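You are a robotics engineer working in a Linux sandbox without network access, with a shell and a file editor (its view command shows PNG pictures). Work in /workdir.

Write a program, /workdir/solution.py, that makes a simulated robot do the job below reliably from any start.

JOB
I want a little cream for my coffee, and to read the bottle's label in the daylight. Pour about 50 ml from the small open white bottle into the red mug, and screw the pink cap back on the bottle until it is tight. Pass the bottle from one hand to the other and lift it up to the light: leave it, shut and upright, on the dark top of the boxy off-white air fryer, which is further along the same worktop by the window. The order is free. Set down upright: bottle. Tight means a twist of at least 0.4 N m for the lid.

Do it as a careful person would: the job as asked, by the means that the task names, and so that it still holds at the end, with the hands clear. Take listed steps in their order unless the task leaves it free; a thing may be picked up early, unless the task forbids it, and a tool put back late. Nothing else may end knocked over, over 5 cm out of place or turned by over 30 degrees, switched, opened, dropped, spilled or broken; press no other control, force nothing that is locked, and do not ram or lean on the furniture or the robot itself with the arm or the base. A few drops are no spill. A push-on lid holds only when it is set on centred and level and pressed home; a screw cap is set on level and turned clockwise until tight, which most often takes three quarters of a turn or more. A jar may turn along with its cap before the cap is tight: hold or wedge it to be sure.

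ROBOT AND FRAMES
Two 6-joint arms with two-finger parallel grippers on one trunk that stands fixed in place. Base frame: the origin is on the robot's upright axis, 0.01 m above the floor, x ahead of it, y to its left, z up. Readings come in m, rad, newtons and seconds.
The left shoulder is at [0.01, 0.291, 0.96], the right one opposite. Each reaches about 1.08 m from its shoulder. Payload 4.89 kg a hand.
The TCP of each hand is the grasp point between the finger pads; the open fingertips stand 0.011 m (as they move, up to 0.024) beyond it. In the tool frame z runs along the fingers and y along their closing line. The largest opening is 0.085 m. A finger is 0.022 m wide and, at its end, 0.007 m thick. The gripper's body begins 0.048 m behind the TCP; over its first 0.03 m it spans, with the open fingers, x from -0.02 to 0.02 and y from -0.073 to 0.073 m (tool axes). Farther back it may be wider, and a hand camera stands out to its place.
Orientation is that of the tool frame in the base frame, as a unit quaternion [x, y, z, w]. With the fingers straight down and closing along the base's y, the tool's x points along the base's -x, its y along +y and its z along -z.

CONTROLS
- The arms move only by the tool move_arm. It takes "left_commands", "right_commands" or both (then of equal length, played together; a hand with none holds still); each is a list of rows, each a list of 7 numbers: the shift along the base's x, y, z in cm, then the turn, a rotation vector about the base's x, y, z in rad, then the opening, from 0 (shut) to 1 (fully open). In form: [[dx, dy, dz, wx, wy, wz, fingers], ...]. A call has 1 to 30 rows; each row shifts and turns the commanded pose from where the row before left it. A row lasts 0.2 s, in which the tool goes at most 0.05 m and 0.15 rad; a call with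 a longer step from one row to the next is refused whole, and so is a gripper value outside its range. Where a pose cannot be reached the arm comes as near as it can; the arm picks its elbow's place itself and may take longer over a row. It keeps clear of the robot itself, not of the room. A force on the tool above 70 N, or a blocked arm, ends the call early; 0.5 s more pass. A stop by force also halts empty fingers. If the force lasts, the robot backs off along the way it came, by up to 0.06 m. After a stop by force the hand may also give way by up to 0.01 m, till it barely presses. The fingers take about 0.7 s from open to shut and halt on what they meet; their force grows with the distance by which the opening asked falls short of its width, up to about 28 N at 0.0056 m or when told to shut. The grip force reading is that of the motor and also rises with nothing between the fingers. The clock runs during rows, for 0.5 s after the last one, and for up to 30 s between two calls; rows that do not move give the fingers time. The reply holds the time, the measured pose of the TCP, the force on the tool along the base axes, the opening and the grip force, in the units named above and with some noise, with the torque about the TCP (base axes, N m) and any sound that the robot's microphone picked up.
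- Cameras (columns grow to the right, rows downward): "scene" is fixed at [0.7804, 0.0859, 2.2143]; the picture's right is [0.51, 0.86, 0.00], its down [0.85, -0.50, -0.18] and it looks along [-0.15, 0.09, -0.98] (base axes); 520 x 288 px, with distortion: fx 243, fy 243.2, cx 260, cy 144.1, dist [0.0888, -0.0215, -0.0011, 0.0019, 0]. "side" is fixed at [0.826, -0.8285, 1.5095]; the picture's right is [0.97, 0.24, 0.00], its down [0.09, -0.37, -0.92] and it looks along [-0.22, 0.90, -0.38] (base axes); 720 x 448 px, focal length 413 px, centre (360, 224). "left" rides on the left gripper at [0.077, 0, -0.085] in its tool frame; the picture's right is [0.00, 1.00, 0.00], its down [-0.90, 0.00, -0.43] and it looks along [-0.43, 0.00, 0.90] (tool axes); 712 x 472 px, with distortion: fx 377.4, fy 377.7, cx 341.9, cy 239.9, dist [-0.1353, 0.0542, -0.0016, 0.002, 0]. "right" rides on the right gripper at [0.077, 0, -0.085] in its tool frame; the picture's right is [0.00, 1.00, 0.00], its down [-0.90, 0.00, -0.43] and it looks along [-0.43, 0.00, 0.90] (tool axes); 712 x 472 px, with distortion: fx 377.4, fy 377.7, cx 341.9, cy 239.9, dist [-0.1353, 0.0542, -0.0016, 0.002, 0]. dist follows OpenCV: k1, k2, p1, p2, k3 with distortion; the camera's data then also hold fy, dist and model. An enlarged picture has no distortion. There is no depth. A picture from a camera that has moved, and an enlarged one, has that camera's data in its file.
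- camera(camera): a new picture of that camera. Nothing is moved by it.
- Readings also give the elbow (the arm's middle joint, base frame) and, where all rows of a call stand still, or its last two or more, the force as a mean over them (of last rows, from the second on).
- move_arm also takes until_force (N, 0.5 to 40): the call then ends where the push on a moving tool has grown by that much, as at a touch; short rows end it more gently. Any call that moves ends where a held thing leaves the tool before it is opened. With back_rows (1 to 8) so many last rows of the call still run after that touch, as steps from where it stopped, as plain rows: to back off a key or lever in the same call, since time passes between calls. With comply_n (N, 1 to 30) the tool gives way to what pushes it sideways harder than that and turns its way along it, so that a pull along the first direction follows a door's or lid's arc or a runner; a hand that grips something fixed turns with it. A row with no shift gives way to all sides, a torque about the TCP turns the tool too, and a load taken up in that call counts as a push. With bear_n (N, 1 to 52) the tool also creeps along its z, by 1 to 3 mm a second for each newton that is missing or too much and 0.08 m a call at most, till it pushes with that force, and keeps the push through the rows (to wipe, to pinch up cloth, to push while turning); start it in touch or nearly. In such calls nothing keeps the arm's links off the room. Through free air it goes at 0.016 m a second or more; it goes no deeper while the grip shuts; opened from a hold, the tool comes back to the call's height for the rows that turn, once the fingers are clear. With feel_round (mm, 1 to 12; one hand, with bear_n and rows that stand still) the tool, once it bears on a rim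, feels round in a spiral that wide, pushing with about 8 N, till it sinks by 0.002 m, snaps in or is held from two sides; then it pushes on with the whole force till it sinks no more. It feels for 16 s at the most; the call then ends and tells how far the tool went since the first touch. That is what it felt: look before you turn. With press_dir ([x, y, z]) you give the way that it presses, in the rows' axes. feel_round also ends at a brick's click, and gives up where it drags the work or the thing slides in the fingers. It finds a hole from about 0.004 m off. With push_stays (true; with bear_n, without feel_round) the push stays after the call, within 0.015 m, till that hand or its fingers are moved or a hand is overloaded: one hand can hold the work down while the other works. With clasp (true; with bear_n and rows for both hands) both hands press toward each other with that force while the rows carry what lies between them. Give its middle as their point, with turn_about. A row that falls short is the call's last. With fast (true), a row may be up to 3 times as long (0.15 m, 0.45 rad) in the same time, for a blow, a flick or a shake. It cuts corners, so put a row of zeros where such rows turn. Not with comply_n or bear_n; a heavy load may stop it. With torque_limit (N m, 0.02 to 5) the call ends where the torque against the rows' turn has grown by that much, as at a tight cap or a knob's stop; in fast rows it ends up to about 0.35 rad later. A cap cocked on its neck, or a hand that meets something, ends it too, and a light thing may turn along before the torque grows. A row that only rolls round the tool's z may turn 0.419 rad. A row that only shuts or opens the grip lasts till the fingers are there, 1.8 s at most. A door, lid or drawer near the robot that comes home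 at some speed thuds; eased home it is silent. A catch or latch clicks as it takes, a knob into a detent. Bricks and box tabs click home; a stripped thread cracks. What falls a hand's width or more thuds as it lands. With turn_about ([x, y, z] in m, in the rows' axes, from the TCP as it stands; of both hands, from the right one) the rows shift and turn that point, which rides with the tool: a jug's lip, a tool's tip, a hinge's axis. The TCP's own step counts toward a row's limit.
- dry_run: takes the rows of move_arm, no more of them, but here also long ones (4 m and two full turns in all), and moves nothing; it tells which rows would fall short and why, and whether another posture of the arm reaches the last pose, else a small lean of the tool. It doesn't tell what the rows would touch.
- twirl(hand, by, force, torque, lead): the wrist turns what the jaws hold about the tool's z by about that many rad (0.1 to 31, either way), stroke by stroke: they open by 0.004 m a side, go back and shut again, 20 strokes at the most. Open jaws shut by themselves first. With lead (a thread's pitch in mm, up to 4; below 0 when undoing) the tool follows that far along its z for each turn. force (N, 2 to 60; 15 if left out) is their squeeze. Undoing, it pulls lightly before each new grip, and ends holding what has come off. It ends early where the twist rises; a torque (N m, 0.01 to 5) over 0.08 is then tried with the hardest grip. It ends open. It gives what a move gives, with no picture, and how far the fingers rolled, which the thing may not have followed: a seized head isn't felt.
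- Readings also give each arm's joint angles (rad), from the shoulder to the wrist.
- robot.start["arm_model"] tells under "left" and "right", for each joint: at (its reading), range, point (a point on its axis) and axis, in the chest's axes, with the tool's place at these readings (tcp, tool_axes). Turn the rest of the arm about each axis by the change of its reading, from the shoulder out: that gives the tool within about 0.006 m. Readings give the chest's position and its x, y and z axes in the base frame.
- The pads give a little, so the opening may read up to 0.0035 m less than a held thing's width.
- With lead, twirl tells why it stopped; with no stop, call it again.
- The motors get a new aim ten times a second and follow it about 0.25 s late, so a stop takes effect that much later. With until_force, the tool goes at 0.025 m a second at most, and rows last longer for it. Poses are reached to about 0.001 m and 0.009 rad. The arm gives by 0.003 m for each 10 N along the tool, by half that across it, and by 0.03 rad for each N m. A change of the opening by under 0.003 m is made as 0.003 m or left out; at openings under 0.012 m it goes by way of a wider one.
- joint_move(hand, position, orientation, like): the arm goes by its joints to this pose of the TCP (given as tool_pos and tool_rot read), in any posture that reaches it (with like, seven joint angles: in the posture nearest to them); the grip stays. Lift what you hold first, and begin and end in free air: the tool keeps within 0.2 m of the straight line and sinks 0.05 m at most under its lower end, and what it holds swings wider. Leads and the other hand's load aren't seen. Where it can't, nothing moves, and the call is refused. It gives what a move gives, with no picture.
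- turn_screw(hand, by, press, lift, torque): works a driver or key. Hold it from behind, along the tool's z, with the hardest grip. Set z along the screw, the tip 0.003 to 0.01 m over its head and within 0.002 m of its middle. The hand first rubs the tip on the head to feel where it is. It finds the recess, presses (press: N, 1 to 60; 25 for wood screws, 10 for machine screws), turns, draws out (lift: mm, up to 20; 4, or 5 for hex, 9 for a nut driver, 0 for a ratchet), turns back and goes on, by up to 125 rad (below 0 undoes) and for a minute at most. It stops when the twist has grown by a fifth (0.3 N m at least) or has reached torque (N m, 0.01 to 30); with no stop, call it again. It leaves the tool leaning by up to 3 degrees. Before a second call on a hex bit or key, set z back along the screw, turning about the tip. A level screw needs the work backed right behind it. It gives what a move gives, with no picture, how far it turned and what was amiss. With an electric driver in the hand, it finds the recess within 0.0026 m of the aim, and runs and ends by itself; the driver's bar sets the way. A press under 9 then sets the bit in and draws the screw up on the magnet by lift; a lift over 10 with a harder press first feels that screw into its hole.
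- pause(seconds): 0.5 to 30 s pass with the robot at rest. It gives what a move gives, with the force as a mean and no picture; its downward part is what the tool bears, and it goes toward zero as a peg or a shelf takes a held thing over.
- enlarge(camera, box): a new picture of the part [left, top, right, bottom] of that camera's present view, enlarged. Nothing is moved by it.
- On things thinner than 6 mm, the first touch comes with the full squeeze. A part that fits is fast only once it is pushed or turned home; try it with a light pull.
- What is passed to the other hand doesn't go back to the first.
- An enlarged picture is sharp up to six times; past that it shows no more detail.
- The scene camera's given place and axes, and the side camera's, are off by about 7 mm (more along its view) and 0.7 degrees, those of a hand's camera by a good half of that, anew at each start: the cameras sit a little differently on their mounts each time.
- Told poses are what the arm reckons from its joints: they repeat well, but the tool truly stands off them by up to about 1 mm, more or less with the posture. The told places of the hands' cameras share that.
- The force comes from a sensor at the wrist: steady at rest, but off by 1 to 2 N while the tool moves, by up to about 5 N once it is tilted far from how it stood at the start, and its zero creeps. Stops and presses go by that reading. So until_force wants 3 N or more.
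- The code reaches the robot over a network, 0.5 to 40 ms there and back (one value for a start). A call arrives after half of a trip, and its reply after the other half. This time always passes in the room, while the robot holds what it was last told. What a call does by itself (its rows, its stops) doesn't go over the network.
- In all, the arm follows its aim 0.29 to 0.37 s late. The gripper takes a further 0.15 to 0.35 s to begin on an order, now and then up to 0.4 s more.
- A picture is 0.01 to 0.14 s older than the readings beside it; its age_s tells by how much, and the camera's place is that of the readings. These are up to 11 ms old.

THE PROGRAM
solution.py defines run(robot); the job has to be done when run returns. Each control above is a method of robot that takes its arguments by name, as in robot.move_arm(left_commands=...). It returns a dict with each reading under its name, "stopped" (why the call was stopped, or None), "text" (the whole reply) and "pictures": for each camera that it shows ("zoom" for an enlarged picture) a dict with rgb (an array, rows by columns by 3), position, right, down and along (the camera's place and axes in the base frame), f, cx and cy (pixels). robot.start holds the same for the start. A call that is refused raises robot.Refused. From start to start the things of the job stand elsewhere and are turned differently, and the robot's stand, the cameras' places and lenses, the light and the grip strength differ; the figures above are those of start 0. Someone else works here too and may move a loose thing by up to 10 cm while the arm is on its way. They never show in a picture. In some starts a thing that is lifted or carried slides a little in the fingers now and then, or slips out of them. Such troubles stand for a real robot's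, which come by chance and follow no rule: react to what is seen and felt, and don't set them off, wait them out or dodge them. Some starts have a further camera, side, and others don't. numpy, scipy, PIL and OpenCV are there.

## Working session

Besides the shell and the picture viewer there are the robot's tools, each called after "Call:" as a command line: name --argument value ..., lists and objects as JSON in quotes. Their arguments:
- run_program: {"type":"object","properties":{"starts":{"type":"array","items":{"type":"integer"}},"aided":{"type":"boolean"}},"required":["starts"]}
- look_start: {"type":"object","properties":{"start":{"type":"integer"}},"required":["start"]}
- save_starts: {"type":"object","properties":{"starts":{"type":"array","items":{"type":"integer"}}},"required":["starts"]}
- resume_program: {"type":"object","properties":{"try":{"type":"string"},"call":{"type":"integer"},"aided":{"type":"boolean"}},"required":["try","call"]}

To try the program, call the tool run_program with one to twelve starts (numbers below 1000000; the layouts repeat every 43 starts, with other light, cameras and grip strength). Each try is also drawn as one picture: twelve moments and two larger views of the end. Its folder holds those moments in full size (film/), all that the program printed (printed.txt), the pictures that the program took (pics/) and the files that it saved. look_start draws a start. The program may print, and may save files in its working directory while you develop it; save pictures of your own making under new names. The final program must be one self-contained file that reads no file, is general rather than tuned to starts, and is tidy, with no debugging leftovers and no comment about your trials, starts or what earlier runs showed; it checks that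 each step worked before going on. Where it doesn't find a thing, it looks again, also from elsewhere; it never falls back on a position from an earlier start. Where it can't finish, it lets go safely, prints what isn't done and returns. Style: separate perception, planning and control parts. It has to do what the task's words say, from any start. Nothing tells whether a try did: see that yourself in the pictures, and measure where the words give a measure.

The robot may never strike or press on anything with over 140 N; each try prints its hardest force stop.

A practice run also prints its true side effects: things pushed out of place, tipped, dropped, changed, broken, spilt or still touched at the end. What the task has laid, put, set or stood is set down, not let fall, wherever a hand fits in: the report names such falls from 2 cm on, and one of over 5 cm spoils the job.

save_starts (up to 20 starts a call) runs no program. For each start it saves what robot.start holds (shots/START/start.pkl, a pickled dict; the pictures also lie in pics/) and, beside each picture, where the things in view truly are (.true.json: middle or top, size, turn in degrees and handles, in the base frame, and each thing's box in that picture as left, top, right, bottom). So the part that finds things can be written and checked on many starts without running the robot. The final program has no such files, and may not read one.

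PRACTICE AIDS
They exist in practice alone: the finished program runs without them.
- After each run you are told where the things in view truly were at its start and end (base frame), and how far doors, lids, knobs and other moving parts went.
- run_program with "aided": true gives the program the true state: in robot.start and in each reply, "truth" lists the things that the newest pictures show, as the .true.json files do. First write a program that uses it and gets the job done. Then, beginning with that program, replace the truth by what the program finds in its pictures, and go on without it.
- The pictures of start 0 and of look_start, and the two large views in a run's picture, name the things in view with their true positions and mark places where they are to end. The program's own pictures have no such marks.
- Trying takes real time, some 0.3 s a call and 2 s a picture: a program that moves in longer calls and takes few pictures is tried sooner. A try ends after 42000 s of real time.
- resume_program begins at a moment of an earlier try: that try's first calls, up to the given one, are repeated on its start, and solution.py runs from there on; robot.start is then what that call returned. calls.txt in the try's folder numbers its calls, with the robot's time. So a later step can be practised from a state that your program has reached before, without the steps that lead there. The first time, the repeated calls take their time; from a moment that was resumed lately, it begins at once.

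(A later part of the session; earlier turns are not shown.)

Call:
run_program --starts '[510,511,512,513,514,515,516,519,521,522,534,546]' --aided true

```text
start 510: the program ran to its end; ended at 244 s after 182 calls; force stops 0; side effects: none; picture: runs/028_start510/film.png
truly, at the start (base frame, m): cream bottle middle [0.811, -0.156, 0.973], turned 5.0 degrees; red mug middle [0.729, -0.349, 0.94], turned -124.0 degrees; air fryer middle [0.886, 0.236, 1.044], turned -94.0 degrees
truly, at the end (base frame, m): cream bottle middle [0.877, 0.227, 1.273], turned 113.0 degrees; red mug middle [0.729, -0.349, 0.94], turned -124.0 degrees; air fryer middle [0.886, 0.236, 1.044], turned -94.0 degrees; air fryer timer dial middle [0.735, 0.189, 1.13], turned to 0.0 degrees (shut 0.0, open 270.0); air fryer temperature dial middle [0.744, 0.305, 1.13], turned to 0.0 degrees (shut 0.0, open 270.0); air fryer basket middle [0.8, 0.242, 0.981], slid to 0.0 (shut 0.0, open 0.195); lid middle [0.877, 0.227, 1.348], turned -57.0 degrees
truly, parts that move: air fryer timer dial turns from 0 (shut) to 270 (open) degrees: 0 at the start, 0 to 0 on the way, 0 at the end; air fryer temperature dial turns from 0 (shut) to 270 (open) degrees: 0 at the start, 0 to 0 on the way, 0 at the end; can crusher ram slides from 0 (shut) to 100 (open) mm: 0 at the start, 0 to 0 on the way, 0 at the end; air fryer basket slides from 0 (shut) to 195 (open) mm: 0 at the start, 0 to 0 on the way, 0 at the end; can crusher lever turns from 0 (shut) to 125 (open) degrees: 0 at the start, 0 to 0 on the way, 0 at the end; sandwich press switch turns from -7 (shut) to 7 (open) degrees: -7 at the start, -7 to -7 on the way, -7 at the end; food box cupboard right door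 turns from 0 (shut) to 95 (open) degrees: 0 at the start, 0 to 0 on the way, 0 at the end; breakfast cupboard left door turns from 0 (shut) to 95 (open) degrees: 0 at the start, 0 to 0 on the way, 0 at the end
Done: about 51 ml are in the mug, and the shut bottle stands on the air fryer.

start 511: the program ran to its end; ended at 254 s after 182 calls; force stops 0; side effects: none; picture: runs/028_start511/film.png
truly, at the start (base frame, m): cream bottle middle [0.855, -0.197, 0.972], turned -161.0 degrees; red mug middle [0.778, -0.323, 0.939], turned 43.0 degrees; air fryer middle [0.791, 0.3, 1.043], turned -98.0 degrees; air fryer timer dial middle [0.637, 0.262, 1.129], turned to 0.0 degrees (shut 0.0, open 270.0)
truly, at the end (base frame, m): cream bottle middle [0.784, 0.3, 1.272], turned -24.0 degrees; red mug middle [0.778, -0.323, 0.939], turned 43.0 degrees; air fryer middle [0.791, 0.3, 1.043], turned -98.0 degrees; air fryer basket middle [0.705, 0.311, 0.98], slid to 0.0 (shut 0.0, open 0.195); lid middle [0.784, 0.3, 1.347], turned -54.0 degrees; sugar bowl middle [0.693, 0.022, 0.918], turned 0.0 degrees
truly, parts that move: air fryer timer dial turns from 0 (shut) to 270 (open) degrees: 0 at the start, 0 to 0 on the way, 0 at the end; air fryer temperature dial turns from 0 (shut) to 270 (open) degrees: 0 at the start, 0 to 0 on the way, 0 at the end; air fryer basket slides from 0 (shut) to 195 (open) mm: 0 at the start, 0 to 0 on the way, 0 at the end; can crusher ram slides from 0 (shut) to 100 (open) mm: 0 at the start, 0 to 0 on the way, 0 at the end; can crusher lever turns from 0 (shut) to 125 (open) degrees: 0 at the start, 0 to 0 on the way, 0 at the end; sandwich press switch turns from -7 (shut) to 7 (open) degrees: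 -7 at the start, -7 to -7 on the way, -7 at the end; food box cupboard right door turns from 0 (shut) to 95 (open) degrees: 0 at the start, 0 to 0 on the way, 0 at the end; breakfast cupboard left door turns from 0 (shut) to 95 (open) degrees: 0 at the start, 0 to 0 on the way, 0 at the end
Done: about 53 ml are in the mug, and the shut bottle stands on the air fryer.

start 512: the program ran to its end; ended at 317 s after 220 calls; force stops 0; side effects: none; picture: runs/028_start512/film.png
truly, at the start (base frame, m): cream bottle middle [0.819, -0.143, 0.977], turned 119.0 degrees; red mug middle [0.693, -0.252, 0.944], turned -56.0 degrees; air fryer middle [0.849, 0.323, 1.048], turned -89.0 degrees
truly, at the end (base frame, m): cream bottle middle [0.84, 0.319, 1.277], turned -106.0 degrees; red mug middle [0.693, -0.252, 0.944], turned -56.0 degrees; air fryer middle [0.849, 0.323, 1.048], turned -89.0 degrees; air fryer timer dial middle [0.702, 0.262, 1.134], turned to 0.0 degrees (shut 0.0, open 270.0); air fryer temperature dial middle [0.7, 0.378, 1.134], turned to 0.0 degrees (shut 0.0, open 270.0); air fryer basket middle [0.762, 0.322, 0.984], slid to 0.0 (shut 0.0, open 0.195); lid middle [0.84, 0.319, 1.351], turned -51.0 degrees; sugar bowl middle [0.699, 0.04, 0.923], turned 1.0 degrees
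truly, parts that move: air fryer timer dial turns from 0 (shut) to 270 (open) degrees: 0 at the start, 0 to 0 on the way, 0 at the end; air fryer temperature dial turns from 0 (shut) to 270 (open) degrees: 0 at the start, 0 to 0 on the way, 0 at the end; can crusher ram slides from 0 (shut) to 100 (open) mm: 0 at the start, 0 to 0 on the way, 0 at the end; air fryer basket slides from 0 (shut) to 195 (open) mm: 0 at the start, 0 to 0 on the way, 0 at the end; can crusher lever turns from 0 (shut) to 125 (open) degrees: 0 at the start, 0 to 0 on the way, 0 at the end; sandwich press switch turns from -7 (shut) to 7 (open) degrees: -7 at the start, -7 to -7 on the way, -7 at the end; food box cupboard right door turns from 0 (shut) to 95 (open) degrees: 0 at the start, 0 to 0 on the way, 0 at the end; breakfast cupboard left door turns from 0 (shut) to 95 (open) degrees: 0 at the start, 0 to 0 on the way, 0 at the end
Done: about 54 ml are in the mug, and the shut bottle stands on the air fryer.

start 513: the program ran to its end; ended at 249 s after 189 calls; force stops 0; side effects: none; picture: runs/028_start513/film.png
truly, at the start (base frame, m): cream bottle middle [0.832, -0.099, 0.977], turned 155.0 degrees; red mug middle [0.729, -0.227, 0.944], turned -102.0 degrees; air fryer middle [0.829, 0.39, 1.048], turned -91.0 degrees
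truly, at the end (base frame, m): cream bottle middle [0.815, 0.381, 1.277], turned -78.0 degrees; red mug middle [0.729, -0.227, 0.944], turned -102.0 degrees; air fryer middle [0.829, 0.39, 1.048], turned -91.0 degrees; air fryer timer dial middle [0.681, 0.336, 1.134], turned to 0.0 degrees (shut 0.0, open 270.0); air fryer temperature dial middle [0.683, 0.452, 1.134], turned to 0.0 degrees (shut 0.0, open 270.0); air fryer basket middle [0.743, 0.392, 0.985], slid to 0.0 (shut 0.0, open 0.195); lid middle [0.815, 0.381, 1.352], turned -60.0 degrees; sugar bowl middle [0.701, 0.103, 0.923], turned 2.0 degrees
truly, parts that move: air fryer timer dial turns from 0 (shut) to 270 (open) degrees: 0 at the start, 0 to 0 on the way, 0 at the end; air fryer temperature dial turns from 0 (shut) to 270 (open) degrees: 0 at the start, 0 to 0 on the way, 0 at the end; air fryer basket slides from 0 (shut) to 195 (open) mm: 0 at the start, 0 to 0 on the way, 0 at the end; can crusher ram slides from 0 (shut) to 100 (open) mm: 0 at the start, 0 to 0 on the way, 0 at the end; can crusher lever turns from 0 (shut) to 125 (open) degrees: 0 at the start, 0 to 0 on the way, 0 at the end; small yellow food box lid turns from 0 (shut) to 115 (open) degrees: -0 at the start, -0 to -0 on the way, -0 at the end; food box cupboard right door turns from 0 (shut) to 95 (open) degrees: 0 at the start, 0 to 0 on the way, 0 at the end; sandwich press switch turns from -7 (shut) to 7 (open) degrees: -7 at the start, -7 to -7 on the way, -7 at the end
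Done: about 56 ml are in the mug, and the shut bottle stands on the air fryer.

start 514: the program ran to its end; ended at 251 s after 185 calls; force stops 0; side effects: none; picture: runs/028_start514/film.png
truly, at the start (base frame, m): cream bottle middle [0.802, -0.251, 0.97], turned 76.0 degrees; red mug middle [0.669, -0.327, 0.937], turned 154.0 degrees; air fryer middle [0.831, 0.205, 1.041], turned -102.0 degrees; air fryer timer dial middle [0.675, 0.178, 1.127], turned to 0.0 degrees (shut 0.0, open 270.0)
truly, at the end (base frame, m): cream bottle middle [0.822, 0.203, 1.27], turned -137.0 degrees; red mug middle [0.669, -0.327, 0.937], turned 154.0 degrees; air fryer middle [0.831, 0.205, 1.041], turned -102.0 degrees; air fryer timer dial middle [0.675, 0.178, 1.127], turned to 0.0 degrees (shut 0.0, open 270.0); air fryer temperature dial middle [0.698, 0.292, 1.127], turned to 0.0 degrees (shut 0.0, open 270.0); air fryer basket middle [0.746, 0.223, 0.978], slid to 0.0 (shut 0.0, open 0.195); lid middle [0.822, 0.203, 1.345], turned -62.0 degrees
truly, parts that move: air fryer timer dial turns from 0 (shut) to 270 (open) degrees: 0 at the start, 0 to 0 on the way, 0 at the end; air fryer temperature dial turns from 0 (shut) to 270 (open) degrees: 0 at the start, 0 to 0 on the way, 0 at the end; can crusher ram slides from 0 (shut) to 100 (open) mm: 0 at the start, 0 to 0 on the way, 0 at the end; breakfast cupboard right door turns from 0 (shut) to 95 (open) degrees: 0 at the start, 0 to 0 on the way, 0 at the end; air fryer basket slides from 0 (shut) to 195 (open) mm: 0 at the start, 0 to 0 on the way, 0 at the end; can crusher lever turns from 0 (shut) to 125 (open) degrees: 0 at the start, 0 to 0 on the way, 0 at the end;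 sandwich press switch turns from -7 (shut) to 7 (open) degrees: -7 at the start, -7 to -7 on the way, -7 at the end; food box cupboard right door turns from 0 (shut) to 95 (open) degrees: 0 at the start, 0 to 0 on the way, 0 at the end
Done: about 53 ml are in the mug, and the shut bottle stands on the air fryer.

start 515: the program ran to its end; ended at 249 s after 183 calls; force stops 0; side effects: none; picture: runs/028_start515/film.png
truly, at the start (base frame, m): cream bottle middle [0.802, -0.064, 0.97], turned -96.0 degrees; red mug middle [0.848, -0.192, 0.937], turned -4.0 degrees; air fryer middle [0.807, 0.433, 1.041], turned -84.0 degrees
truly, at the end (base frame, m): cream bottle middle [0.802, 0.434, 1.27], turned 16.0 degrees; red mug middle [0.848, -0.192, 0.937], turned -4.0 degrees; air fryer middle [0.807, 0.433, 1.041], turned -84.0 degrees; air fryer timer dial middle [0.667, 0.36, 1.127], turned to 0.0 degrees (shut 0.0, open 270.0); air fryer temperature dial middle [0.654, 0.475, 1.127], turned to 0.0 degrees (shut 0.0, open 270.0); sugar bowl middle [0.682, 0.138, 0.916], turned 6.0 degrees; air fryer basket middle [0.721, 0.424, 0.978], slid to 0.0 (shut 0.0, open 0.195); lid middle [0.802, 0.434, 1.345], turned -49.0 degrees
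truly, parts that move: air fryer timer dial turns from 0 (shut) to 270 (open) degrees: 0 at the start, 0 to 0 on the way, 0 at the end; air fryer temperature dial turns from 0 (shut) to 270 (open) degrees: 0 at the start, 0 to 0 on the way, 0 at the end; air fryer basket slides from 0 (shut) to 195 (open) mm: 0 at the start, 0 to 0 on the way, 0 at the end; can crusher ram slides from 0 (shut) to 100 (open) mm: 0 at the start, 0 to 0 on the way, 0 at the end; can crusher lever turns from 0 (shut) to 125 (open) degrees: 0 at the start, 0 to 0 on the way, 0 at the end; small yellow food box lid turns from 0 (shut) to 115 (open) degrees: -0 at the start, -0 to -0 on the way, -0 at the end; food box cupboard right door turns from 0 (shut) to 95 (open) degrees: 0 at the start, 0 to 0 on the way, 0 at the end; breakfast cupboard left door turns from 0 (shut) to 95 (open) degrees: 0 at the start, 0 to 0 on the way, 0 at the end
Done: about 51 ml are in the mug, and the shut bottle stands on the air fryer.

start 516: the program ran to its end; ended at 255 s after 182 calls; force stops 0; side effects: none; picture: runs/028_start516/film.png
truly, at the start (base frame, m): cream bottle middle [0.825, -0.091, 0.978], turned -74.0 degrees; red mug middle [0.928, -0.225, 0.946], turned -30.0 degrees; air fryer middle [0.843, 0.415, 1.05], turned -85.0 degrees
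truly, at the end (base frame, m): cream bottle middle [0.842, 0.419, 1.279], turned 45.0 degrees; red mug middle [0.928, -0.225, 0.946], turned -30.0 degrees; air fryer middle [0.843, 0.415, 1.05], turned -85.0 degrees; air fryer timer dial middle [0.701, 0.344, 1.136], turned to 0.0 degrees (shut 0.0, open 270.0); air fryer temperature dial middle [0.691, 0.46, 1.136], turned to 0.0 degrees (shut 0.0, open 270.0); sugar bowl middle [0.714, 0.123, 0.925], turned 5.0 degrees; air fryer basket middle [0.756, 0.408, 0.986], slid to 0.0 (shut 0.0, open 0.195); lid middle [0.842, 0.419, 1.353], turned -43.0 degrees
truly, parts that move: air fryer timer dial turns from 0 (shut) to 270 (open) degrees: 0 at the start, 0 to 0 on the way, 0 at the end; air fryer temperature dial turns from 0 (shut) to 270 (open) degrees: 0 at the start, 0 to 0 on the way, 0 at the end; can crusher ram slides from 0 (shut) to 100 (open) mm: 0 at the start, 0 to 0 on the way, 0 at the end; can crusher lever turns from 0 (shut) to 125 (open) degrees: 0 at the start, 0 to 0 on the way, 0 at the end; air fryer basket slides from 0 (shut) to 195 (open) mm: 0 at the start, 0 to 0 on the way, 0 at the end; small yellow food box lid turns from 0 (shut) to 115 (open) degrees: -0 at the start, -0 to -0 on the way, -0 at the end; food box cupboard right door turns from 0 (shut) to 95 (open) degrees: 0 at the start, 0 to 0 on the way, 0 at the end; sandwich press plate turns from 0 (shut) to 100 (open) degrees: -0 at the start, -0 to -0 on the way, -0 at the end
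Done: about 51 ml are in the mug, and the shut bottle stands on the air fryer.

start 519: the program ran to its end; ended at 305 s after 217 calls; force stops 0; side effects: none; picture: runs/028_start519/film.png
truly, at the start (base frame, m): cream bottle middle [0.848, -0.143, 0.979], turned 126.0 degrees; red mug middle [0.792, -0.285, 0.946], turned 30.0 degrees; air fryer middle [0.857, 0.291, 1.05], turned -84.0 degrees; air fryer timer dial middle [0.717, 0.217, 1.136], turned to 0.0 degrees (shut 0.0, open 270.0)
truly, at the end (base frame, m): cream bottle middle [0.851, 0.288, 1.279], turned -114.0 degrees; red mug middle [0.792, -0.285, 0.946], turned 30.0 degrees; air fryer middle [0.857, 0.291, 1.05], turned -84.0 degrees; air fryer timer dial middle [0.717, 0.217, 1.136], turned to 0.0 degrees (shut 0.0, open 270.0); air fryer temperature dial middle [0.704, 0.332, 1.136], turned to 0.0 degrees (shut 0.0, open 270.0); air fryer basket middle [0.771, 0.281, 0.987], slid to 0.0 (shut 0.0, open 0.195); lid middle [0.851, 0.288, 1.354], turned -55.0 degrees
truly, parts that move: air fryer timer dial turns from 0 (shut) to 270 (open) degrees: 0 at the start, 0 to 0 on the way, 0 at the end; air fryer temperature dial turns from 0 (shut) to 270 (open) degrees: 0 at the start, 0 to 0 on the way, 0 at the end; can crusher ram slides from 0 (shut) to 100 (open) mm: 0 at the start, 0 to 0 on the way, 0 at the end; air fryer basket slides from 0 (shut) to 195 (open) mm: 0 at the start, 0 to 0 on the way, 0 at the end; can crusher lever turns from 0 (shut) to 125 (open) degrees: 0 at the start, 0 to 0 on the way, 0 at the end; sandwich press switch turns from -7 (shut) to 7 (open) degrees: -7 at the start, -7 to -7 on the way, -7 at the end; food box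 cupboard right door turns from 0 (shut) to 95 (open) degrees: 0 at the start, 0 to 0 on the way, 0 at the end; sandwich press plate turns from 0 (shut) to 100 (open) degrees: -0 at the start, -0 to -0 on the way, -0 at the end
Done: about 55 ml are in the mug, and the shut bottle stands on the air fryer.

start 521: the program ran to its end; ended at 302 s after 210 calls; force stops 0; side effects: none; picture: runs/028_start521/film.png
truly, at the start (base frame, m): cream bottle middle [0.821, -0.132, 0.978], turned -47.0 degrees; red mug middle [0.752, -0.265, 0.945], turned 69.0 degrees; air fryer middle [0.803, 0.346, 1.049], turned -86.0 degrees; air fryer timer dial middle [0.66, 0.277, 1.135], turned to 0.0 degrees (shut 0.0, open 270.0)
truly, at the end (base frame, m): cream bottle middle [0.796, 0.346, 1.278], turned 69.0 degrees; red mug middle [0.752, -0.265, 0.945], turned 69.0 degrees; air fryer middle [0.803, 0.346, 1.049], turned -86.0 degrees; air fryer timer dial middle [0.66, 0.277, 1.135], turned to 0.0 degrees (shut 0.0, open 270.0); air fryer temperature dial middle [0.651, 0.392, 1.135], turned to 0.0 degrees (shut 0.0, open 270.0); air fryer basket middle [0.716, 0.339, 0.985], slid to 0.0 (shut 0.0, open 0.195); lid middle [0.796, 0.346, 1.352], turned -57.0 degrees; sugar bowl middle [0.67, 0.055, 0.924], turned 4.0 degrees
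truly, parts that move: air fryer timer dial turns from 0 (shut) to 270 (open) degrees: 0 at the start, 0 to 0 on the way, 0 at the end; air fryer temperature dial turns from 0 (shut) to 270 (open) degrees: 0 at the start, 0 to 0 on the way, 0 at the end; air fryer basket slides from 0 (shut) to 195 (open) mm: 0 at the start, 0 to 0 on the way, 0 at the end; can crusher ram slides from 0 (shut) to 100 (open) mm: 0 at the start, 0 to 0 on the way, 0 at the end; can crusher lever turns from 0 (shut) to 125 (open) degrees: 0 at the start, 0 to 0 on the way, 0 at the end; sandwich press switch turns from -7 (shut) to 7 (open) degrees: -7 at the start, -7 to -7 on the way, -7 at the end; food box cupboard right door turns from 0 (shut) to 95 (open) degrees: 0 at the start, 0 to 0 on the way, 0 at the end; breakfast cupboard left door turns from 0 (shut) to 95 (open) degrees: 0 at the start, 0 to 0 on the way, 0 at the end
Done: about 53 ml are in the mug, and the shut bottle stands on the air fryer.

start 522: the program ran to its end; ended at 258 s after 187 calls; force stops 0; side effects: none; picture: runs/028_start522/film.png
truly, at the start (base frame, m): cream bottle middle [0.903, -0.19, 0.977], turned -64.0 degrees; red mug middle [0.744, -0.343, 0.944], turned -14.0 degrees; air fryer middle [0.918, 0.284, 1.048], turned -91.0 degrees
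truly, at the end (base frame, m): cream bottle middle [0.908, 0.288, 1.277], turned 49.0 degrees; red mug middle [0.744, -0.343, 0.944], turned -14.0 degrees; air fryer middle [0.918, 0.284, 1.048], turned -91.0 degrees; air fryer timer dial middle [0.77, 0.229, 1.134], turned to 0.0 degrees (shut 0.0, open 270.0); air fryer temperature dial middle [0.772, 0.345, 1.134], turned to 0.0 degrees (shut 0.0, open 270.0); air fryer basket middle [0.831, 0.286, 0.985], slid to 0.0 (shut 0.0, open 0.195)
truly, parts that move: air fryer timer dial turns from 0 (shut) to 270 (open) degrees: 0 at the start, 0 to 0 on the way, 0 at the end; air fryer temperature dial turns from 0 (shut) to 270 (open) degrees: 0 at the start, 0 to 0 on the way, 0 at the end; can crusher ram slides from 0 (shut) to 100 (open) mm: 0 at the start, 0 to 0 on the way, 0 at the end; can crusher lever turns from 0 (shut) to 125 (open) degrees: 0 at the start, 0 to 0 on the way, 0 at the end; air fryer basket slides from 0 (shut) to 195 (open) mm: 0 at the start, 0 to 0 on the way, 0 at the end; sandwich press switch turns from -7 (shut) to 7 (open) degrees: -7 at the start, -7 to -7 on the way, -7 at the end; food box cupboard right door turns from 0 (shut) to 95 (open) degrees: 0 at the start, 0 to 0 on the way, 0 at the end; sandwich press plate turns from 0 (shut) to 100 (open) degrees: -0 at the start, -0 to -0 on the way, -0 at the end
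Done: about 51 ml are in the mug, and the shut bottle stands on the air fryer.

start 534: the program ran to its end; ended at 252 s after 182 calls; force stops 0; side effects: none; picture: runs/028_start534/film.png
truly, at the start (base frame, m): cream bottle middle [0.9, -0.098, 0.981], turned 175.0 degrees; red mug middle [0.894, -0.278, 0.948], turned 147.0 degrees; air fryer middle [0.895, 0.323, 1.052], turned -91.0 degrees
truly, at the end (base frame, m): cream bottle middle [0.885, 0.326, 1.281], turned -71.0 degrees; red mug middle [0.894, -0.278, 0.948], turned 147.0 degrees; air fryer middle [0.895, 0.323, 1.052], turned -91.0 degrees; air fryer timer dial middle [0.747, 0.267, 1.138], turned to 0.0 degrees (shut 0.0, open 270.0); air fryer temperature dial middle [0.749, 0.383, 1.138], turned to 0.0 degrees (shut 0.0, open 270.0); air fryer basket middle [0.809, 0.324, 0.989], slid to 0.0 (shut 0.0, open 0.195)
truly, parts that move: air fryer timer dial turns from 0 (shut) to 270 (open) degrees: 0 at the start, 0 to 0 on the way, 0 at the end; air fryer temperature dial turns from 0 (shut) to 270 (open) degrees: 0 at the start, 0 to 0 on the way, 0 at the end; can crusher ram slides from 0 (shut) to 100 (open) mm: 0 at the start, 0 to 0 on the way, 0 at the end; can crusher lever turns from 0 (shut) to 125 (open) degrees: 0 at the start, 0 to 0 on the way, 0 at the end; air fryer basket slides from 0 (shut) to 195 (open) mm: 0 at the start, 0 to 0 on the way, 0 at the end; food box cupboard right door turns from 0 (shut) to 95 (open) degrees: 0 at the start, 0 to 0 on the way, 0 at the end; sandwich press plate turns from 0 (shut) to 100 (open) degrees: -0 at the start, -0 to -0 on the way, -0 at the end; breakfast cupboard left door turns from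 0 (shut) to 95 (open) degrees: 0 at the start, 0 to 0 on the way, 0 at the end
Done: about 50 ml are in the mug, and the shut bottle stands on the air fryer.

start 546: the program ran to its end; ended at 257 s after 188 calls; force stops 0; side effects: none; picture: runs/028_start546/film.png
truly, at the start (base frame, m): cream bottle middle [0.908, -0.138, 0.977], turned -150.0 degrees; red mug middle [0.912, -0.305, 0.944], turned 113.0 degrees; air fryer middle [0.905, 0.313, 1.048], turned -89.0 degrees
truly, at the end (base frame, m): cream bottle middle [0.89, 0.311, 1.277], turned -31.0 degrees; red mug middle [0.912, -0.305, 0.944], turned 113.0 degrees; air fryer middle [0.905, 0.313, 1.048], turned -89.0 degrees; air fryer timer dial middle [0.759, 0.252, 1.134], turned to 0.0 degrees (shut 0.0, open 270.0); air fryer temperature dial middle [0.757, 0.368, 1.134], turned to 0.0 degrees (shut 0.0, open 270.0); air fryer basket middle [0.819, 0.312, 0.984], slid to 0.0 (shut 0.0, open 0.195)
truly, parts that move: air fryer timer dial turns from 0 (shut) to 270 (open) degrees: 0 at the start, 0 to 0 on the way, 0 at the end; air fryer temperature dial turns from 0 (shut) to 270 (open) degrees: 0 at the start, 0 to 0 on the way, 0 at the end; can crusher ram slides from 0 (shut) to 100 (open) mm: 0 at the start, 0 to 0 on the way, 0 at the end; can crusher lever turns from 0 (shut) to 125 (open) degrees: 0 at the start, 0 to 0 on the way, 0 at the end; air fryer basket slides from 0 (shut) to 195 (open) mm: 0 at the start, 0 to 0 on the way, 0 at the end; sandwich press switch turns from -7 (shut) to 7 (open) degrees: -7 at the start, -7 to -7 on the way, -7 at the end; food box cupboard right door turns from 0 (shut) to 95 (open) degrees: 0 at the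 start, 0 to 0 on the way, 0 at the end; sandwich press plate turns from 0 (shut) to 100 (open) degrees: -0 at the start, -0 to -0 on the way, -0 at the end
Done: about 55 ml are in the mug, and the shut bottle stands on the air fryer.
```

```bash
cd /workdir; python3 dev/summ.py 028 | cut -c1-300; ls dev/parts; wc -l dev/parts/*; cat dev/build.sh
```

```text
== 028_start510 L37 79.6:- 80.1:13 81.2:15 82.4:23 83.0:37 83.2:44 83.3:47 83.5:47 83.6:48 69.6:51 69.6:51 69.6:52 | mugq 0.44 grip 79.1 79.1
   q fryer 0.97 bottle 0.73 cap 0.94 mug 0.85 neck 0.80 hcap 0.80 end 0.93 touch 19 6 26 4 twist 0.63@4.60
    [16] sees_change -> False
== 028_start511 L38 79.6:- 80.1:9 81.3:20 82.0:26 82.7:34 83.0:39 83.2:44 83.4:45 83.5:52 69.5:52 69.5:52 69.5:53 | mugq 0.45 grip 79.3 79.4
   q fryer 0.97 bottle 0.71 cap 0.96 mug 0.72 neck 0.90 hcap 0.78 end 0.91 touch 20 6 26 4 twist 0.64@4.60
    [16] sees_change -> False
== 028_start512 L39 80.8:16 81.5:25 82.1:32 82.5:37 82.8:42 82.9:44 83.1:45 83.2:48 83.4:52 69.4:53 69.4:53 69.4:53 | mugq 0.45 grip 79.7 80.0
   q fryer 0.97 bottle 0.79 cap 0.96 mug 0.88 neck 0.77 hcap 0.78 end 0.93 touch 19 6 26 4 twist 0.63@4.60
    [16] sees_change -> False ; [28] >> put_back ; [31] lift_off -> False ; [31] >> start_over ; [177] >> grip_anew
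== 028_start513 L40 79.6:- 80.1:5 81.3:22 81.8:24 82.7:35 82.8:37 83.2:44 83.3:47 83.5:48 83.6:55 69.6:56 69.6:56 69.6:56 | mugq 0.43 grip 78.7 78.7
   q fryer 0.86 bottle 0.84 cap 0.98 mug 0.82 neck 0.60 hcap 0.83 end 0.91 touch 10 14 5 25 4 twist 0.67@4.81
    [16] sees_change -> False
== 028_start514 L41 78.4:- 78.9:- 79.4:0 80.6:10 81.7:24 82.2:29 82.8:37 82.9:44 83.1:44 83.3:46 83.4:52 69.4:52 69.4:52 69.4:52 | mugq 0.45 grip 78.1 78.3
   q fryer 0.89 bottle 0.67 cap 0.94 mug 0.87 neck 0.84 hcap 0.77 end 0.93 touch 19 5 26 4 twist 0.62@4.60
    [16] sees_change -> False
== 028_start515 L42 80.8:10 81.9:22 82.5:30 82.9:37 83.1:43 83.3:45 83.4:46 83.6:48 69.6:50 69.6:52 69.6:51 | mugq 0.43 grip 77.4 77.2
   q fryer 0.94 bottle 0.70 cap 0.98 mug 0.59 neck 0.87 hcap 0.78 end 0.93 touch 20 5 26 4 twist 0.63@4.67
    [16] sees_change -> False
== 028_start516 L0 80.8:5 82.0:25 82.2:29 82.9:30 83.6:37 83.8:44 83.9:46 84.1:53 70.1:52 70.1:51 70.1:51 | mugq 0.31 grip 79.5 79.0
   q fryer 0.92 bottle 0.76 cap 0.96 mug 0.57 neck 0.70 hcap 0.87 end 0.93 touch 19 5 25 4 twist 0.67@4.60
    [16] sees_change -> False
== 028_start519 L3 79.6:4 80.8:17 81.6:31 81.7:33 82.3:37 82.6:41 82.8:44 82.9:44 83.1:52 69.1:54 69.1:54 69.1:54 | mugq 0.43 grip 78.2 78.0
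   q fryer 0.83 bottle 0.78 cap 1.00 mug 0.68 neck 0.75 hcap 0.87 end 0.92 touch 21 4 23 5 twist 0.61@4.60
    [16] sees_change -> False ; [28] >> put_back ; [31] lift_off -> False ; [31] >> start_over ; [174] >> grip_anew
== 028_start521 L5 80.8:11 81.9:26 82.2:30 82.8:39 82.9:43 83.1:45 83.2:48 69.2:52 69.2:52 69.2:53 | mugq 0.36 grip 77.7 77.8
   q fryer 0.94 bottle 0.84 cap 0.98 mug 0.85 neck 0.82 hcap 0.81 end 0.90 touch 10 14 5 25 4 twist 0.7@4.74
    [16] sees_change -> False ; [26] >> put_back ; [29] lift_off -> False ; [29] >> start_over
== 028_start522 L6 79.6:- 80.1:7 81.3:17 82.2:30 82.4:34 82.9:37 83.2:44 83.4:48 69.4:51 69.4:51 69.4:50 | mugq 0.31 grip 77.7 77.4
   q fryer 0.97 bottle 0.83 cap 0.98 mug 0.90 neck 0.70 hcap 0.88 end 0.95 touch 10 5 19 5 25 4 twist 0.62@4.60
    [16] sees_change -> False ; [149] >> grip_anew
== 028_start534 L18 79.6:- 80.1:4 81.3:13 82.3:37 82.5:35 83.0:42 83.2:45 83.3:47 83.5:51 69.5:49 69.5:49 69.5:51 | mugq 0.37 grip 77.7 77.5
   q fryer 1.00 bottle 0.81 cap 0.98 mug 0.59 neck 0.75 hcap 0.80 end 0.95 touch 19 5 25 4 twist 0.63@4.60
    [16] sees_change -> False
== 028_start546 L30 80.8:16 81.5:24 82.2:34 82.4:39 82.5:43 82.7:44 82.9:45 83.0:47 83.2:46 83.3:55 69.3:54 69.3:53 69.3:54 | mugq 0.42 grip 78.3 78.5
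   q fryer 1.00 bottle 0.84 cap 0.98 mug 0.58 neck 0.73 hcap 0.85 end 0.93 touch 18 5 26 4 twist 0.62@4.60
    [16] sees_change -> False
p1.py
p2a.py
p2b.py
p3a.py
p3b.py
p4a.py
p4b.py
p4c.py
  113 dev/parts/p1.py
  255 dev/parts/p2a.py
  175 dev/parts/p2b.py
   84 dev/parts/p3a.py
  312 dev/parts/p3b.py
  184 dev/parts/p4a.py
  303 dev/parts/p4b.py
  340 dev/parts/p4c.py
 1766 total
#!/bin/bash
# build.sh [final] [extra files]
cd /workdir
python3 - "$@" <<'PY'
import sys,glob
s='\n\n\n'.join(open(f).read().strip('\n') for f in sorted(glob.glob('dev/parts/p*.py')))+'\n'
if sys.argv[1:2]!=['final']: s+=''.join(open(f).read() for f in ['dev/dbg.py']+sys.argv[1:])
open('solution.py','w').write(s);compile(s,'s','exec');exec(s,{})
PY
```

```bash
cd /workdir; cat dev/parts/p1* dev/parts/p2a*
```

```text
"""Pour 50 ml of cream into the mug, pass the bottle to the other hand, screw its cap on and
stand it on the air fryer.

The file has four parts: geometry, perception, planning and control. Poses are 4 x 4 matrices
in the base frame; a thing's own frame has its origin in the middle of its foot and z up.
"""
import copy
from collections import namedtuple

import cv2
import numpy as np
from scipy import ndimage
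from scipy.spatial import cKDTree
from scipy.spatial.transform import Rotation

# ======================================================================================
# Geometry
# ======================================================================================

UP = np.array([0.0, 0.0, 1.0])
DEG = np.pi / 180

# Sizes of the things in m; a profile lists (height, radius).
BOTTLE_HEIGHT, BOTTLE_RADIUS, NECK_RADIUS, HEEL_ROUNDING = 0.158, 0.030, 0.016, 0.005
BOTTLE_PROFILE = ((0.0, 0.025), (0.006, BOTTLE_RADIUS), (0.0925, BOTTLE_RADIUS),
                  (0.138, NECK_RADIUS), (BOTTLE_HEIGHT, NECK_RADIUS))
COLLAR_HEIGHT, COLLAR_RADIUS, COLLAR_ROUNDING = 0.141, 0.019, 0.0011
CAP_HEIGHT, CAP_RADIUS, CAP_ROUNDING = 0.016, 0.0188, 0.0023
CAP_RESTING, CAP_HOME = 0.1475, 0.145  # heights of its lower edge on the bottle, loose and screwed down
CAP_PROFILE = ((0.0, CAP_RADIUS), (CAP_HEIGHT, CAP_RADIUS))
MUG_HEIGHT, MUG_RADIUS, MUG_BORE, MUG_FLOOR = 0.092, 0.040, 0.036, 0.008
MUG_PROFILE = ((0.0, MUG_RADIUS), (MUG_HEIGHT, MUG_RADIUS))
HANDLE_HEIGHT, HANDLE_REACH = 0.080, 0.073
HANDLE_LINE = np.array([(0.05, 0, 0.073), (0.056, 0, 0.073), (0.063, 0, 0.071), (0.067, 0, 0.062),
                        (0.067, 0, 0.05), (0.067, 0, 0.038)])
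FRYER_HEIGHT, FRYER_SLAB = 0.300, 0.012
FRYER_BODY, FRYER_TOP = (0.140, 0.130), (0.125, 0.115)  # half the depth, half the width
WORKTOP_HEIGHT = 0.90  # the kitchen standard, as a first guess until it is measured
HEADROOM = 0.60  # from a worktop up to its wall cupboards


def unit(v):
    v = np.asarray(v, float)
    return v / np.maximum(np.linalg.norm(v, axis=-1, keepdims=True), 1e-12)


def heading(azimuth):
    return np.stack([np.cos(azimuth), np.sin(azimuth), np.zeros_like(azimuth)], axis=-1)


def azimuth_of(v):
    return float(np.arctan2(v[1], v[0]))


def turn(rotvec):
    return Rotation.from_rotvec(rotvec).as_matrix()


def pose(position=(0, 0, 0), axes=None):
    matrix = np.eye(4)
    matrix[:3, 3] = position
    if axes is not None:
        matrix[:3, :3] = axes
    return matrix


def inverse(frame):
    return pose(-frame[:3, :3].T @ frame[:3, 3], frame[:3, :3].T)


def carry(frame, points):
    """Points given in a frame, expressed in that frame's parent."""
    return np.asarray(points, float) @ frame[:3, :3].T + frame[:3, 3]


def shifted(frame, shift):
    return pose(shift) @ frame


def nudged(frame, change):
    """A pose moved by a shift and a rotation vector in its own axes."""
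    return frame @ pose(change[:3], turn(change[3:]))


def backed(tool, distance):
    """The tool pose drawn back along its fingers."""
    return tool @ pose((0, 0, -distance))


def difference(start, end):
    """The shift and the rotation vector that lead from one pose to another."""
    return end[:3, 3] - start[:3, 3], Rotation.from_matrix(end[:3, :3] @ start[:3, :3].T).as_rotvec()


def between(start, end, step, angle):
    """Evenly spaced poses on the straight way to the end pose, which is included."""
    shift, rotvec = difference(start, end)
    count = int(max(1, np.ceil(np.linalg.norm(shift) / step), np.ceil(np.linalg.norm(rotvec) / angle)))
    return [pose(start[:3, 3] + shift * k / count, turn(rotvec * k / count) @ start[:3, :3])
            for k in range(1, count + 1)]


def pointing(azimuth, pitch, roll=0.0):
    """Tool axes with the fingers along an azimuth and pitched down; unrolled, the camera is on top."""
    z = np.cos(pitch) * heading(azimuth) - np.sin(pitch) * UP
    y = heading(azimuth - np.pi / 2)
    return np.column_stack([np.cross(y, z), y, z]) @ turn(roll * UP)


def swing(start, end):
    """The least rotation that takes one direction into another."""
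    axis = np.cross(start, end)
    return turn(unit(axis) * np.arctan2(np.linalg.norm(axis), start @ end))
# ======================================================================================
# Perception: pictures, outlines of the things, and fitting the one to the other
# ======================================================================================

LIGHT, PINK, RED, DARK = range(4)
MOUNT_SPREAD = np.repeat([0.004, 0.4 * DEG], 3)  # how far a hand camera may sit from its told place
Edges = namedtuple("Edges", "points tangents outward colours")
Trace = namedtuple("Trace", "points normals pixels found noise expected")
Sighting = namedtuple("Sighting", "frame quality")


def ramp(value, low, high):
    return np.clip((value - low) / (high - low), 0, 1)


def sample(image, pixels):
    """The image's values at any array of pixel places; zero outside it."""
    flat = np.clip(pixels.reshape(-1, 2) - 0.5, -9, 9000).astype(np.float32)
    padded = np.zeros((-(-len(flat) // 512) * 512 or 512, 2), np.float32)
    padded[:len(flat)] = flat
    values = cv2.remap(image, padded.reshape(-1, 512, 2), None, cv2.INTER_LINEAR)
    return values.reshape(len(padded), -1)[:len(flat)].reshape(pixels.shape[:-1] + image.shape[2:])


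class Picture:
    """A picture with its camera model and with maps of the colours that matter here."""

    def __init__(self, data):
        self.rgb = np.asarray(data["rgb"], np.float32)
        self.size = np.array(self.rgb.shape[1::-1])
        self.focal = np.array([data["f"], data.get("fy", data["f"])])
        self.centre = np.array([data["cx"], data["cy"]])
        self.dist = np.asarray(data.get("dist", np.zeros(5)), float)
        axes = np.column_stack([data["right"], data["down"], data["along"]])
        self.told = self.frame = pose(data["position"], Rotation.from_matrix(axes).as_matrix())
        self.error = np.zeros(6)
        r, g, b = np.moveaxis(np.log(cv2.GaussianBlur(self.rgb, (0, 0), 0.6) + 12), -1, 0)
        ruddy, bluish = r - g + 0.5 * (b - g), b - g + 0.5 * (r - g)
        light = np.minimum(np.minimum(r, g), b) / 0.4
        pink = ramp(np.minimum(np.minimum(ruddy, bluish), r - g), 0.08, 0.40) * ramp(b - g, -0.1, 0.08)
        red = ramp(np.minimum(ruddy, r - g), 0.22, 0.55) * ramp(g - b, -0.22, -0.08)
        self.colours = np.dstack([light, pink, red, (b - 2 * r) / 0.6]).astype(np.float32)
        wood = (r - g > 0.15) & (r - b > 0.55) & (ruddy < 0.45) & (ruddy > -0.22)
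        patches, _ = ndimage.label(cv2.erode(wood.astype(np.uint8), np.ones((5, 5), np.uint8)))
        self.wood = ((patches > 0) & (np.bincount(patches.ravel())[patches] > 0.01 * patches.size)).astype(np.uint8)

    def mounted(self, error):
        """The same picture with the camera's mount corrected by a shift and a small turn."""
        other = copy.copy(self)
        other.error, other.frame = error, nudged(self.told, error)
        return other

    @property
    def eye(self):
        return self.frame[:3, 3]

    def project(self, points):
        local = carry(inverse(self.frame), points)
        depth = np.maximum(local[..., 2], 1e-4)
        x, y = np.clip(local[..., 0] / depth, -9, 9), np.clip(local[..., 1] / depth, -9, 9)
        k1, k2, p1, p2, k3 = self.dist
        r2 = x * x + y * y
        gain = 1 + r2 * (k1 + r2 * (k2 + r2 * k3))
        bent = np.stack([x * gain + 2 * p1 * x * y + p2 * (r2 + 2 * x * x),
                         y * gain + 2 * p2 * x * y + p1 * (r2 + 2 * y * y)], axis=-1)
        return self.centre + self.focal * bent

    def shows(self, pixels, margin=1.0):
        return np.all((pixels > margin) & (pixels < self.size - margin), axis=-1)

    def scale_at(self, point):
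        """Pixels per metre at a point."""
        return self.focal[0] / max((point - self.eye) @ self.frame[:3, 2], 0.03)


def bead(eye, radius, height, rounding, facing, colour, count=48):
    """The contour of a rounded circular edge. `facing` spans its normals: 0 is outward, 90 up."""
    radial = heading(np.linspace(0, 2 * np.pi, count, endpoint=False))
    centres, tangents = radius * radial + height * UP, np.cross(UP, radial)
    normals = unit(np.cross(tangents, centres - eye))
    normals *= np.sign(np.sum(normals * radial, axis=1))[:, None]
    rise = np.arcsin(np.clip(normals[:, 2], -1, 1)) / DEG
    keep = (rise >= facing[0]) & (rise <= facing[1])
    return Edges((centres + rounding * normals)[keep], tangents[keep], normals[keep], np.full(keep.sum(), colour))


def inner_rim(eye, radius, height, colour, count=48):
    """The inner border of a coloured ring."""
    edges = bead(eye, radius, height, 0.0, (-90, 90), colour, count)
    return edges._replace(outward=-edges.outward)


def flanks(eye, low, high, colour, count):
    """The two straight contours of a cone or cylinder between two (height, radius) places."""
    slope = (high[1] - low[1]) / (high[0] - low[0])
    share = (low[1] + slope * (eye[2] - low[0])) / max(np.hypot(eye[0], eye[1]), 1e-6)
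    sides = np.array([-1, 1]) * np.arccos(share) if abs(share) < 1 else np.zeros(0)
    radial = heading(np.repeat(azimuth_of(eye) + sides, count))
    heights = np.tile(np.linspace(low[0], high[0], count + 2)[1:-1], len(sides))[:, None]
    points = radial * (low[1] + slope * (heights - low[0])) + heights * UP
    return Edges(points, unit(slope * radial + UP), unit(radial - slope * UP), np.full(len(points), colour))


def joined(*parts):
    return Edges(*(np.concatenate(column) for column in zip(*parts)))


def chosen(edges, which):
    return Edges(*(column[which] for column in edges))


def hidden(points, eye, profile, margin):
    """Which points lie behind a turned body, grown by a margin; all in the body's frame."""
    heights, radii = np.transpose(profile)
    along = np.concatenate([np.arange(0.001, 0.03, 0.001), np.arange(0.03, 0.25, 0.003)])
    way = points[:, None] + unit(eye - points)[:, None] * along[:, None]
    radius = np.interp(way[..., 2], heights, radii + margin, left=-1, right=-1)
    return np.any(np.hypot(way[..., 0], way[..., 1]) < radius, axis=1)


def bottle_outline(eye):
    _, heel, shoulder, throat, mouth = BOTTLE_PROFILE
    edges = joined(flanks(eye, heel, shoulder, LIGHT, 16), flanks(eye, shoulder, throat, LIGHT, 10),
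                   flanks(eye, throat, mouth, LIGHT, 3),
                   bead(eye, BOTTLE_RADIUS - HEEL_ROUNDING, HEEL_ROUNDING, HEEL_ROUNDING, (-90, 0), LIGHT, 24),
                   bead(eye, NECK_RADIUS, BOTTLE_HEIGHT, 0.0, (0, 90), LIGHT, 16),
                   bead(eye, COLLAR_RADIUS - COLLAR_ROUNDING, COLLAR_HEIGHT, COLLAR_ROUNDING, (-90, 90), PINK),
                   inner_rim(eye, NECK_RADIUS, COLLAR_HEIGHT + COLLAR_ROUNDING, PINK))
    return chosen(edges, ~hidden(edges.points, eye, BOTTLE_PROFILE, -0.0003))


def cap_top_outline(eye):
    return bead(eye, CAP_RADIUS - CAP_ROUNDING, CAP_HEIGHT - CAP_ROUNDING, CAP_ROUNDING, (0, 90), PINK)


def cap_outline(eye):
    return joined(flanks(eye, (0.0, CAP_RADIUS), (CAP_HEIGHT, CAP_RADIUS), PINK, 3), cap_top_outline(eye),
                  bead(eye, CAP_RADIUS, 0.0, 0.0, (-90, 0), PINK))


def shut_bottle_outline(eye):
    lift = CAP_HOME * UP
    body, cap = bottle_outline(eye), cap_outline(eye - lift)
    return joined(chosen(body, ~hidden(body.points - lift, eye - lift, CAP_PROFILE, 0.001)),
                  cap._replace(points=cap.points + lift))


def mug_outline(eye):
    return joined(flanks(eye, (MUG_HEIGHT / 2, MUG_RADIUS), (MUG_HEIGHT, MUG_RADIUS), RED, 6),
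                  bead(eye, MUG_RADIUS, MUG_HEIGHT, 0.0, (0, 90), RED, 60),
                  inner_rim(eye, MUG_BORE, MUG_HEIGHT, RED, 72))


def fryer_outline(eye):
    """The border of the dark slab on top of the fryer, whose x runs from its front to its back."""
    outward = heading(np.repeat(np.arange(4) * np.pi / 2, 9))
    tangents = np.cross(UP, outward)
    border = (outward + tangents * np.tile(np.linspace(-0.8, 0.8, 9), 4)[:, None]) * (*FRYER_TOP, 0)
    facing = np.sum((eye - border) * outward, axis=1) > 0
    border[:, 2] = FRYER_HEIGHT - np.where(facing, FRYER_SLAB, 0.002)
    return Edges(border, tangents, outward, np.full(len(border), DARK))


# A thing goes by its outline.
BOTTLE, SHUT_BOTTLE, CAP, MUG, FRYER = bottle_outline, shut_bottle_outline, cap_outline, mug_outline, fryer_outline


def image_normals(picture, frame, edges):
    """The edges' places in the picture and the directions there that lead out of the thing."""
    pixels = picture.project(carry(frame, edges.points))
    along = picture.project(carry(frame, edges.points + 1e-4 * edges.tangents)) - pixels
    out = picture.project(carry(frame, edges.points + 1e-4 * edges.outward)) - pixels
    normals = unit(along[:, ::-1] * (1, -1))
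    return pixels, normals * np.sign(np.sum(normals * out, axis=1))[:, None]


def trace(picture, outline, frame, reach):
    """Seek the real edge across each point of the outline, no farther off than `reach` metres."""
    edges = outline(carry(inverse(frame), picture.eye))
    pixels, normals = image_normals(picture, frame, edges)
    inside = picture.shows(pixels, 4)
    points, pixels, normals, colours = edges.points[inside], pixels[inside], normals[inside], edges.colours[inside]
    scale = picture.scale_at(carry(frame, edges.points.mean(axis=0)))
    span, side = int(2 * max(2.5, reach * scale)), int(2 * np.clip(0.0008 * scale, 1.5, 4))
    offsets = 0.5 * np.arange(-span - side, span + side + 1)
    places = pixels[:, None] + normals[:, None] * offsets[:, None]
    rows = np.arange(len(points))
    rgb, colour = sample(picture.rgb, places), sample(picture.colours, places)[rows, :, colours]
    valid = picture.shows(places)
    slope = np.linalg.norm(ndimage.gaussian_filter1d(rgb, 1.5, axis=1, order=1), axis=2)[:, side:-side]
    match = np.clip(colour[:, :-2 * side] - colour[:, 2 * side:], 0, 1) * valid[:, :-2 * side] * valid[:, 2 * side:]
    offsets = offsets[side:-side]
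    peaks = np.zeros_like(slope, bool)
    peaks[:, 1:-1] = (slope[:, 1:-1] >= slope[:, :-2]) & (slope[:, 1:-1] > slope[:, 2:])
    score = peaks * (match > 0.2) * match * np.sqrt(slope) * np.exp(-0.7 * (2 * offsets / span) ** 2)
    best = np.clip(score.argmax(axis=1), 1, len(offsets) - 2)
    before, at, after = (slope[rows, best + k] for k in (-1, 0, 1))
    fine = 0.25 * (after - before) / np.maximum(2 * at - before - after, 1e-6)
    return Trace(points, normals, pixels + normals * (offsets[best] + fine)[:, None], score[rows, best] > 0.3,
                 noise=0.4 + 0.0001 * scale, expected=max(len(points), 0.6 * len(edges.points)))


def fit(views, spread, reaches, traces=None):
    """Adjust unknowns so that outlines lie on the pictures' edges.

    `views` maps the unknowns to a list of (picture, outline, pose); they start at zero and are
    expected within `spread`. Edges are sought anew for each reach, after any `traces` given.
    Gives the unknowns, and for each view the share of the outline that lies on an edge.
    """
    def misses(x):
        return [np.sum((picture.project(carry(frame, t.points)) - t.pixels) * t.normals, axis=1)[t.found] / t.noise
                for (picture, _, frame), t in zip(views(x * spread), traces)]

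    def improved(x, tolerances):
        for tolerance in tolerances:
            miss = np.concatenate(misses(x))
            slopes = np.column_stack([np.concatenate(misses(x + 1e-3 * e)) - miss for e in np.eye(len(x))]) / 1e-3
            weighted = slopes.T / (1 + (miss / tolerance) ** 2) ** 2 / 4
            x = x - np.linalg.solve(weighted @ slopes + np.eye(len(x)), weighted @ miss + x)
        return x

    x = improved(np.zeros(len(spread)), (100, 20, 8, 4) if traces else ())
    for reach in reaches:
        traces = [trace(*view, reach) for view in views(x * spread)]
        x = improved(x, (8, 4, 2) if reach > reaches[-1] else (2, 1.2, 1.2))
    return x * spread, [np.sum(np.abs(miss) < 2.2) / t.expected for miss, t in zip(misses(x), traces)]


def refine(picture, outline, frame, spread, reach):
    """A thing's pose fitted to a picture. `spread` holds shifts and turns in the thing's own axes."""
    x, shares = fit(lambda x: [(picture, outline, nudged(frame, x))], spread, (reach, reach / 2, reach / 4))
    return Sighting(nudged(frame, x), shares[0])


def contrast(picture, outline, frame, shifts, width):
    """For each shift of a pose, how well the colours on the outline's two sides agree with the thing."""
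    edges = outline(carry(inverse(frame), picture.eye))
    if not len(edges.points):
        return np.zeros(len(shifts))
    edges = chosen(edges, slice(None, None, 1 + len(edges.points) // 70))
    _, normals = image_normals(picture, frame, edges)
    points = carry(frame, edges.points)
    pixels = picture.project(points + shifts[:, None])
    across = normals * max(1.2, width * picture.scale_at(points.mean(axis=0)))
    step = sample(picture.colours, pixels - across) - sample(picture.colours, pixels + across)
    seen = picture.shows(pixels - across) & picture.shows(pixels + across)
    return np.mean(np.clip(step[:, np.arange(len(points)), edges.colours], -0.3, 1) * seen, axis=1)


def square(reach, step):
    """Level shifts that cover a square."""
    line = np.arange(-round(reach / step), round(reach / step) + 1) * step
    return np.array([(x, y, 0.0) for x in line for y in line])
```

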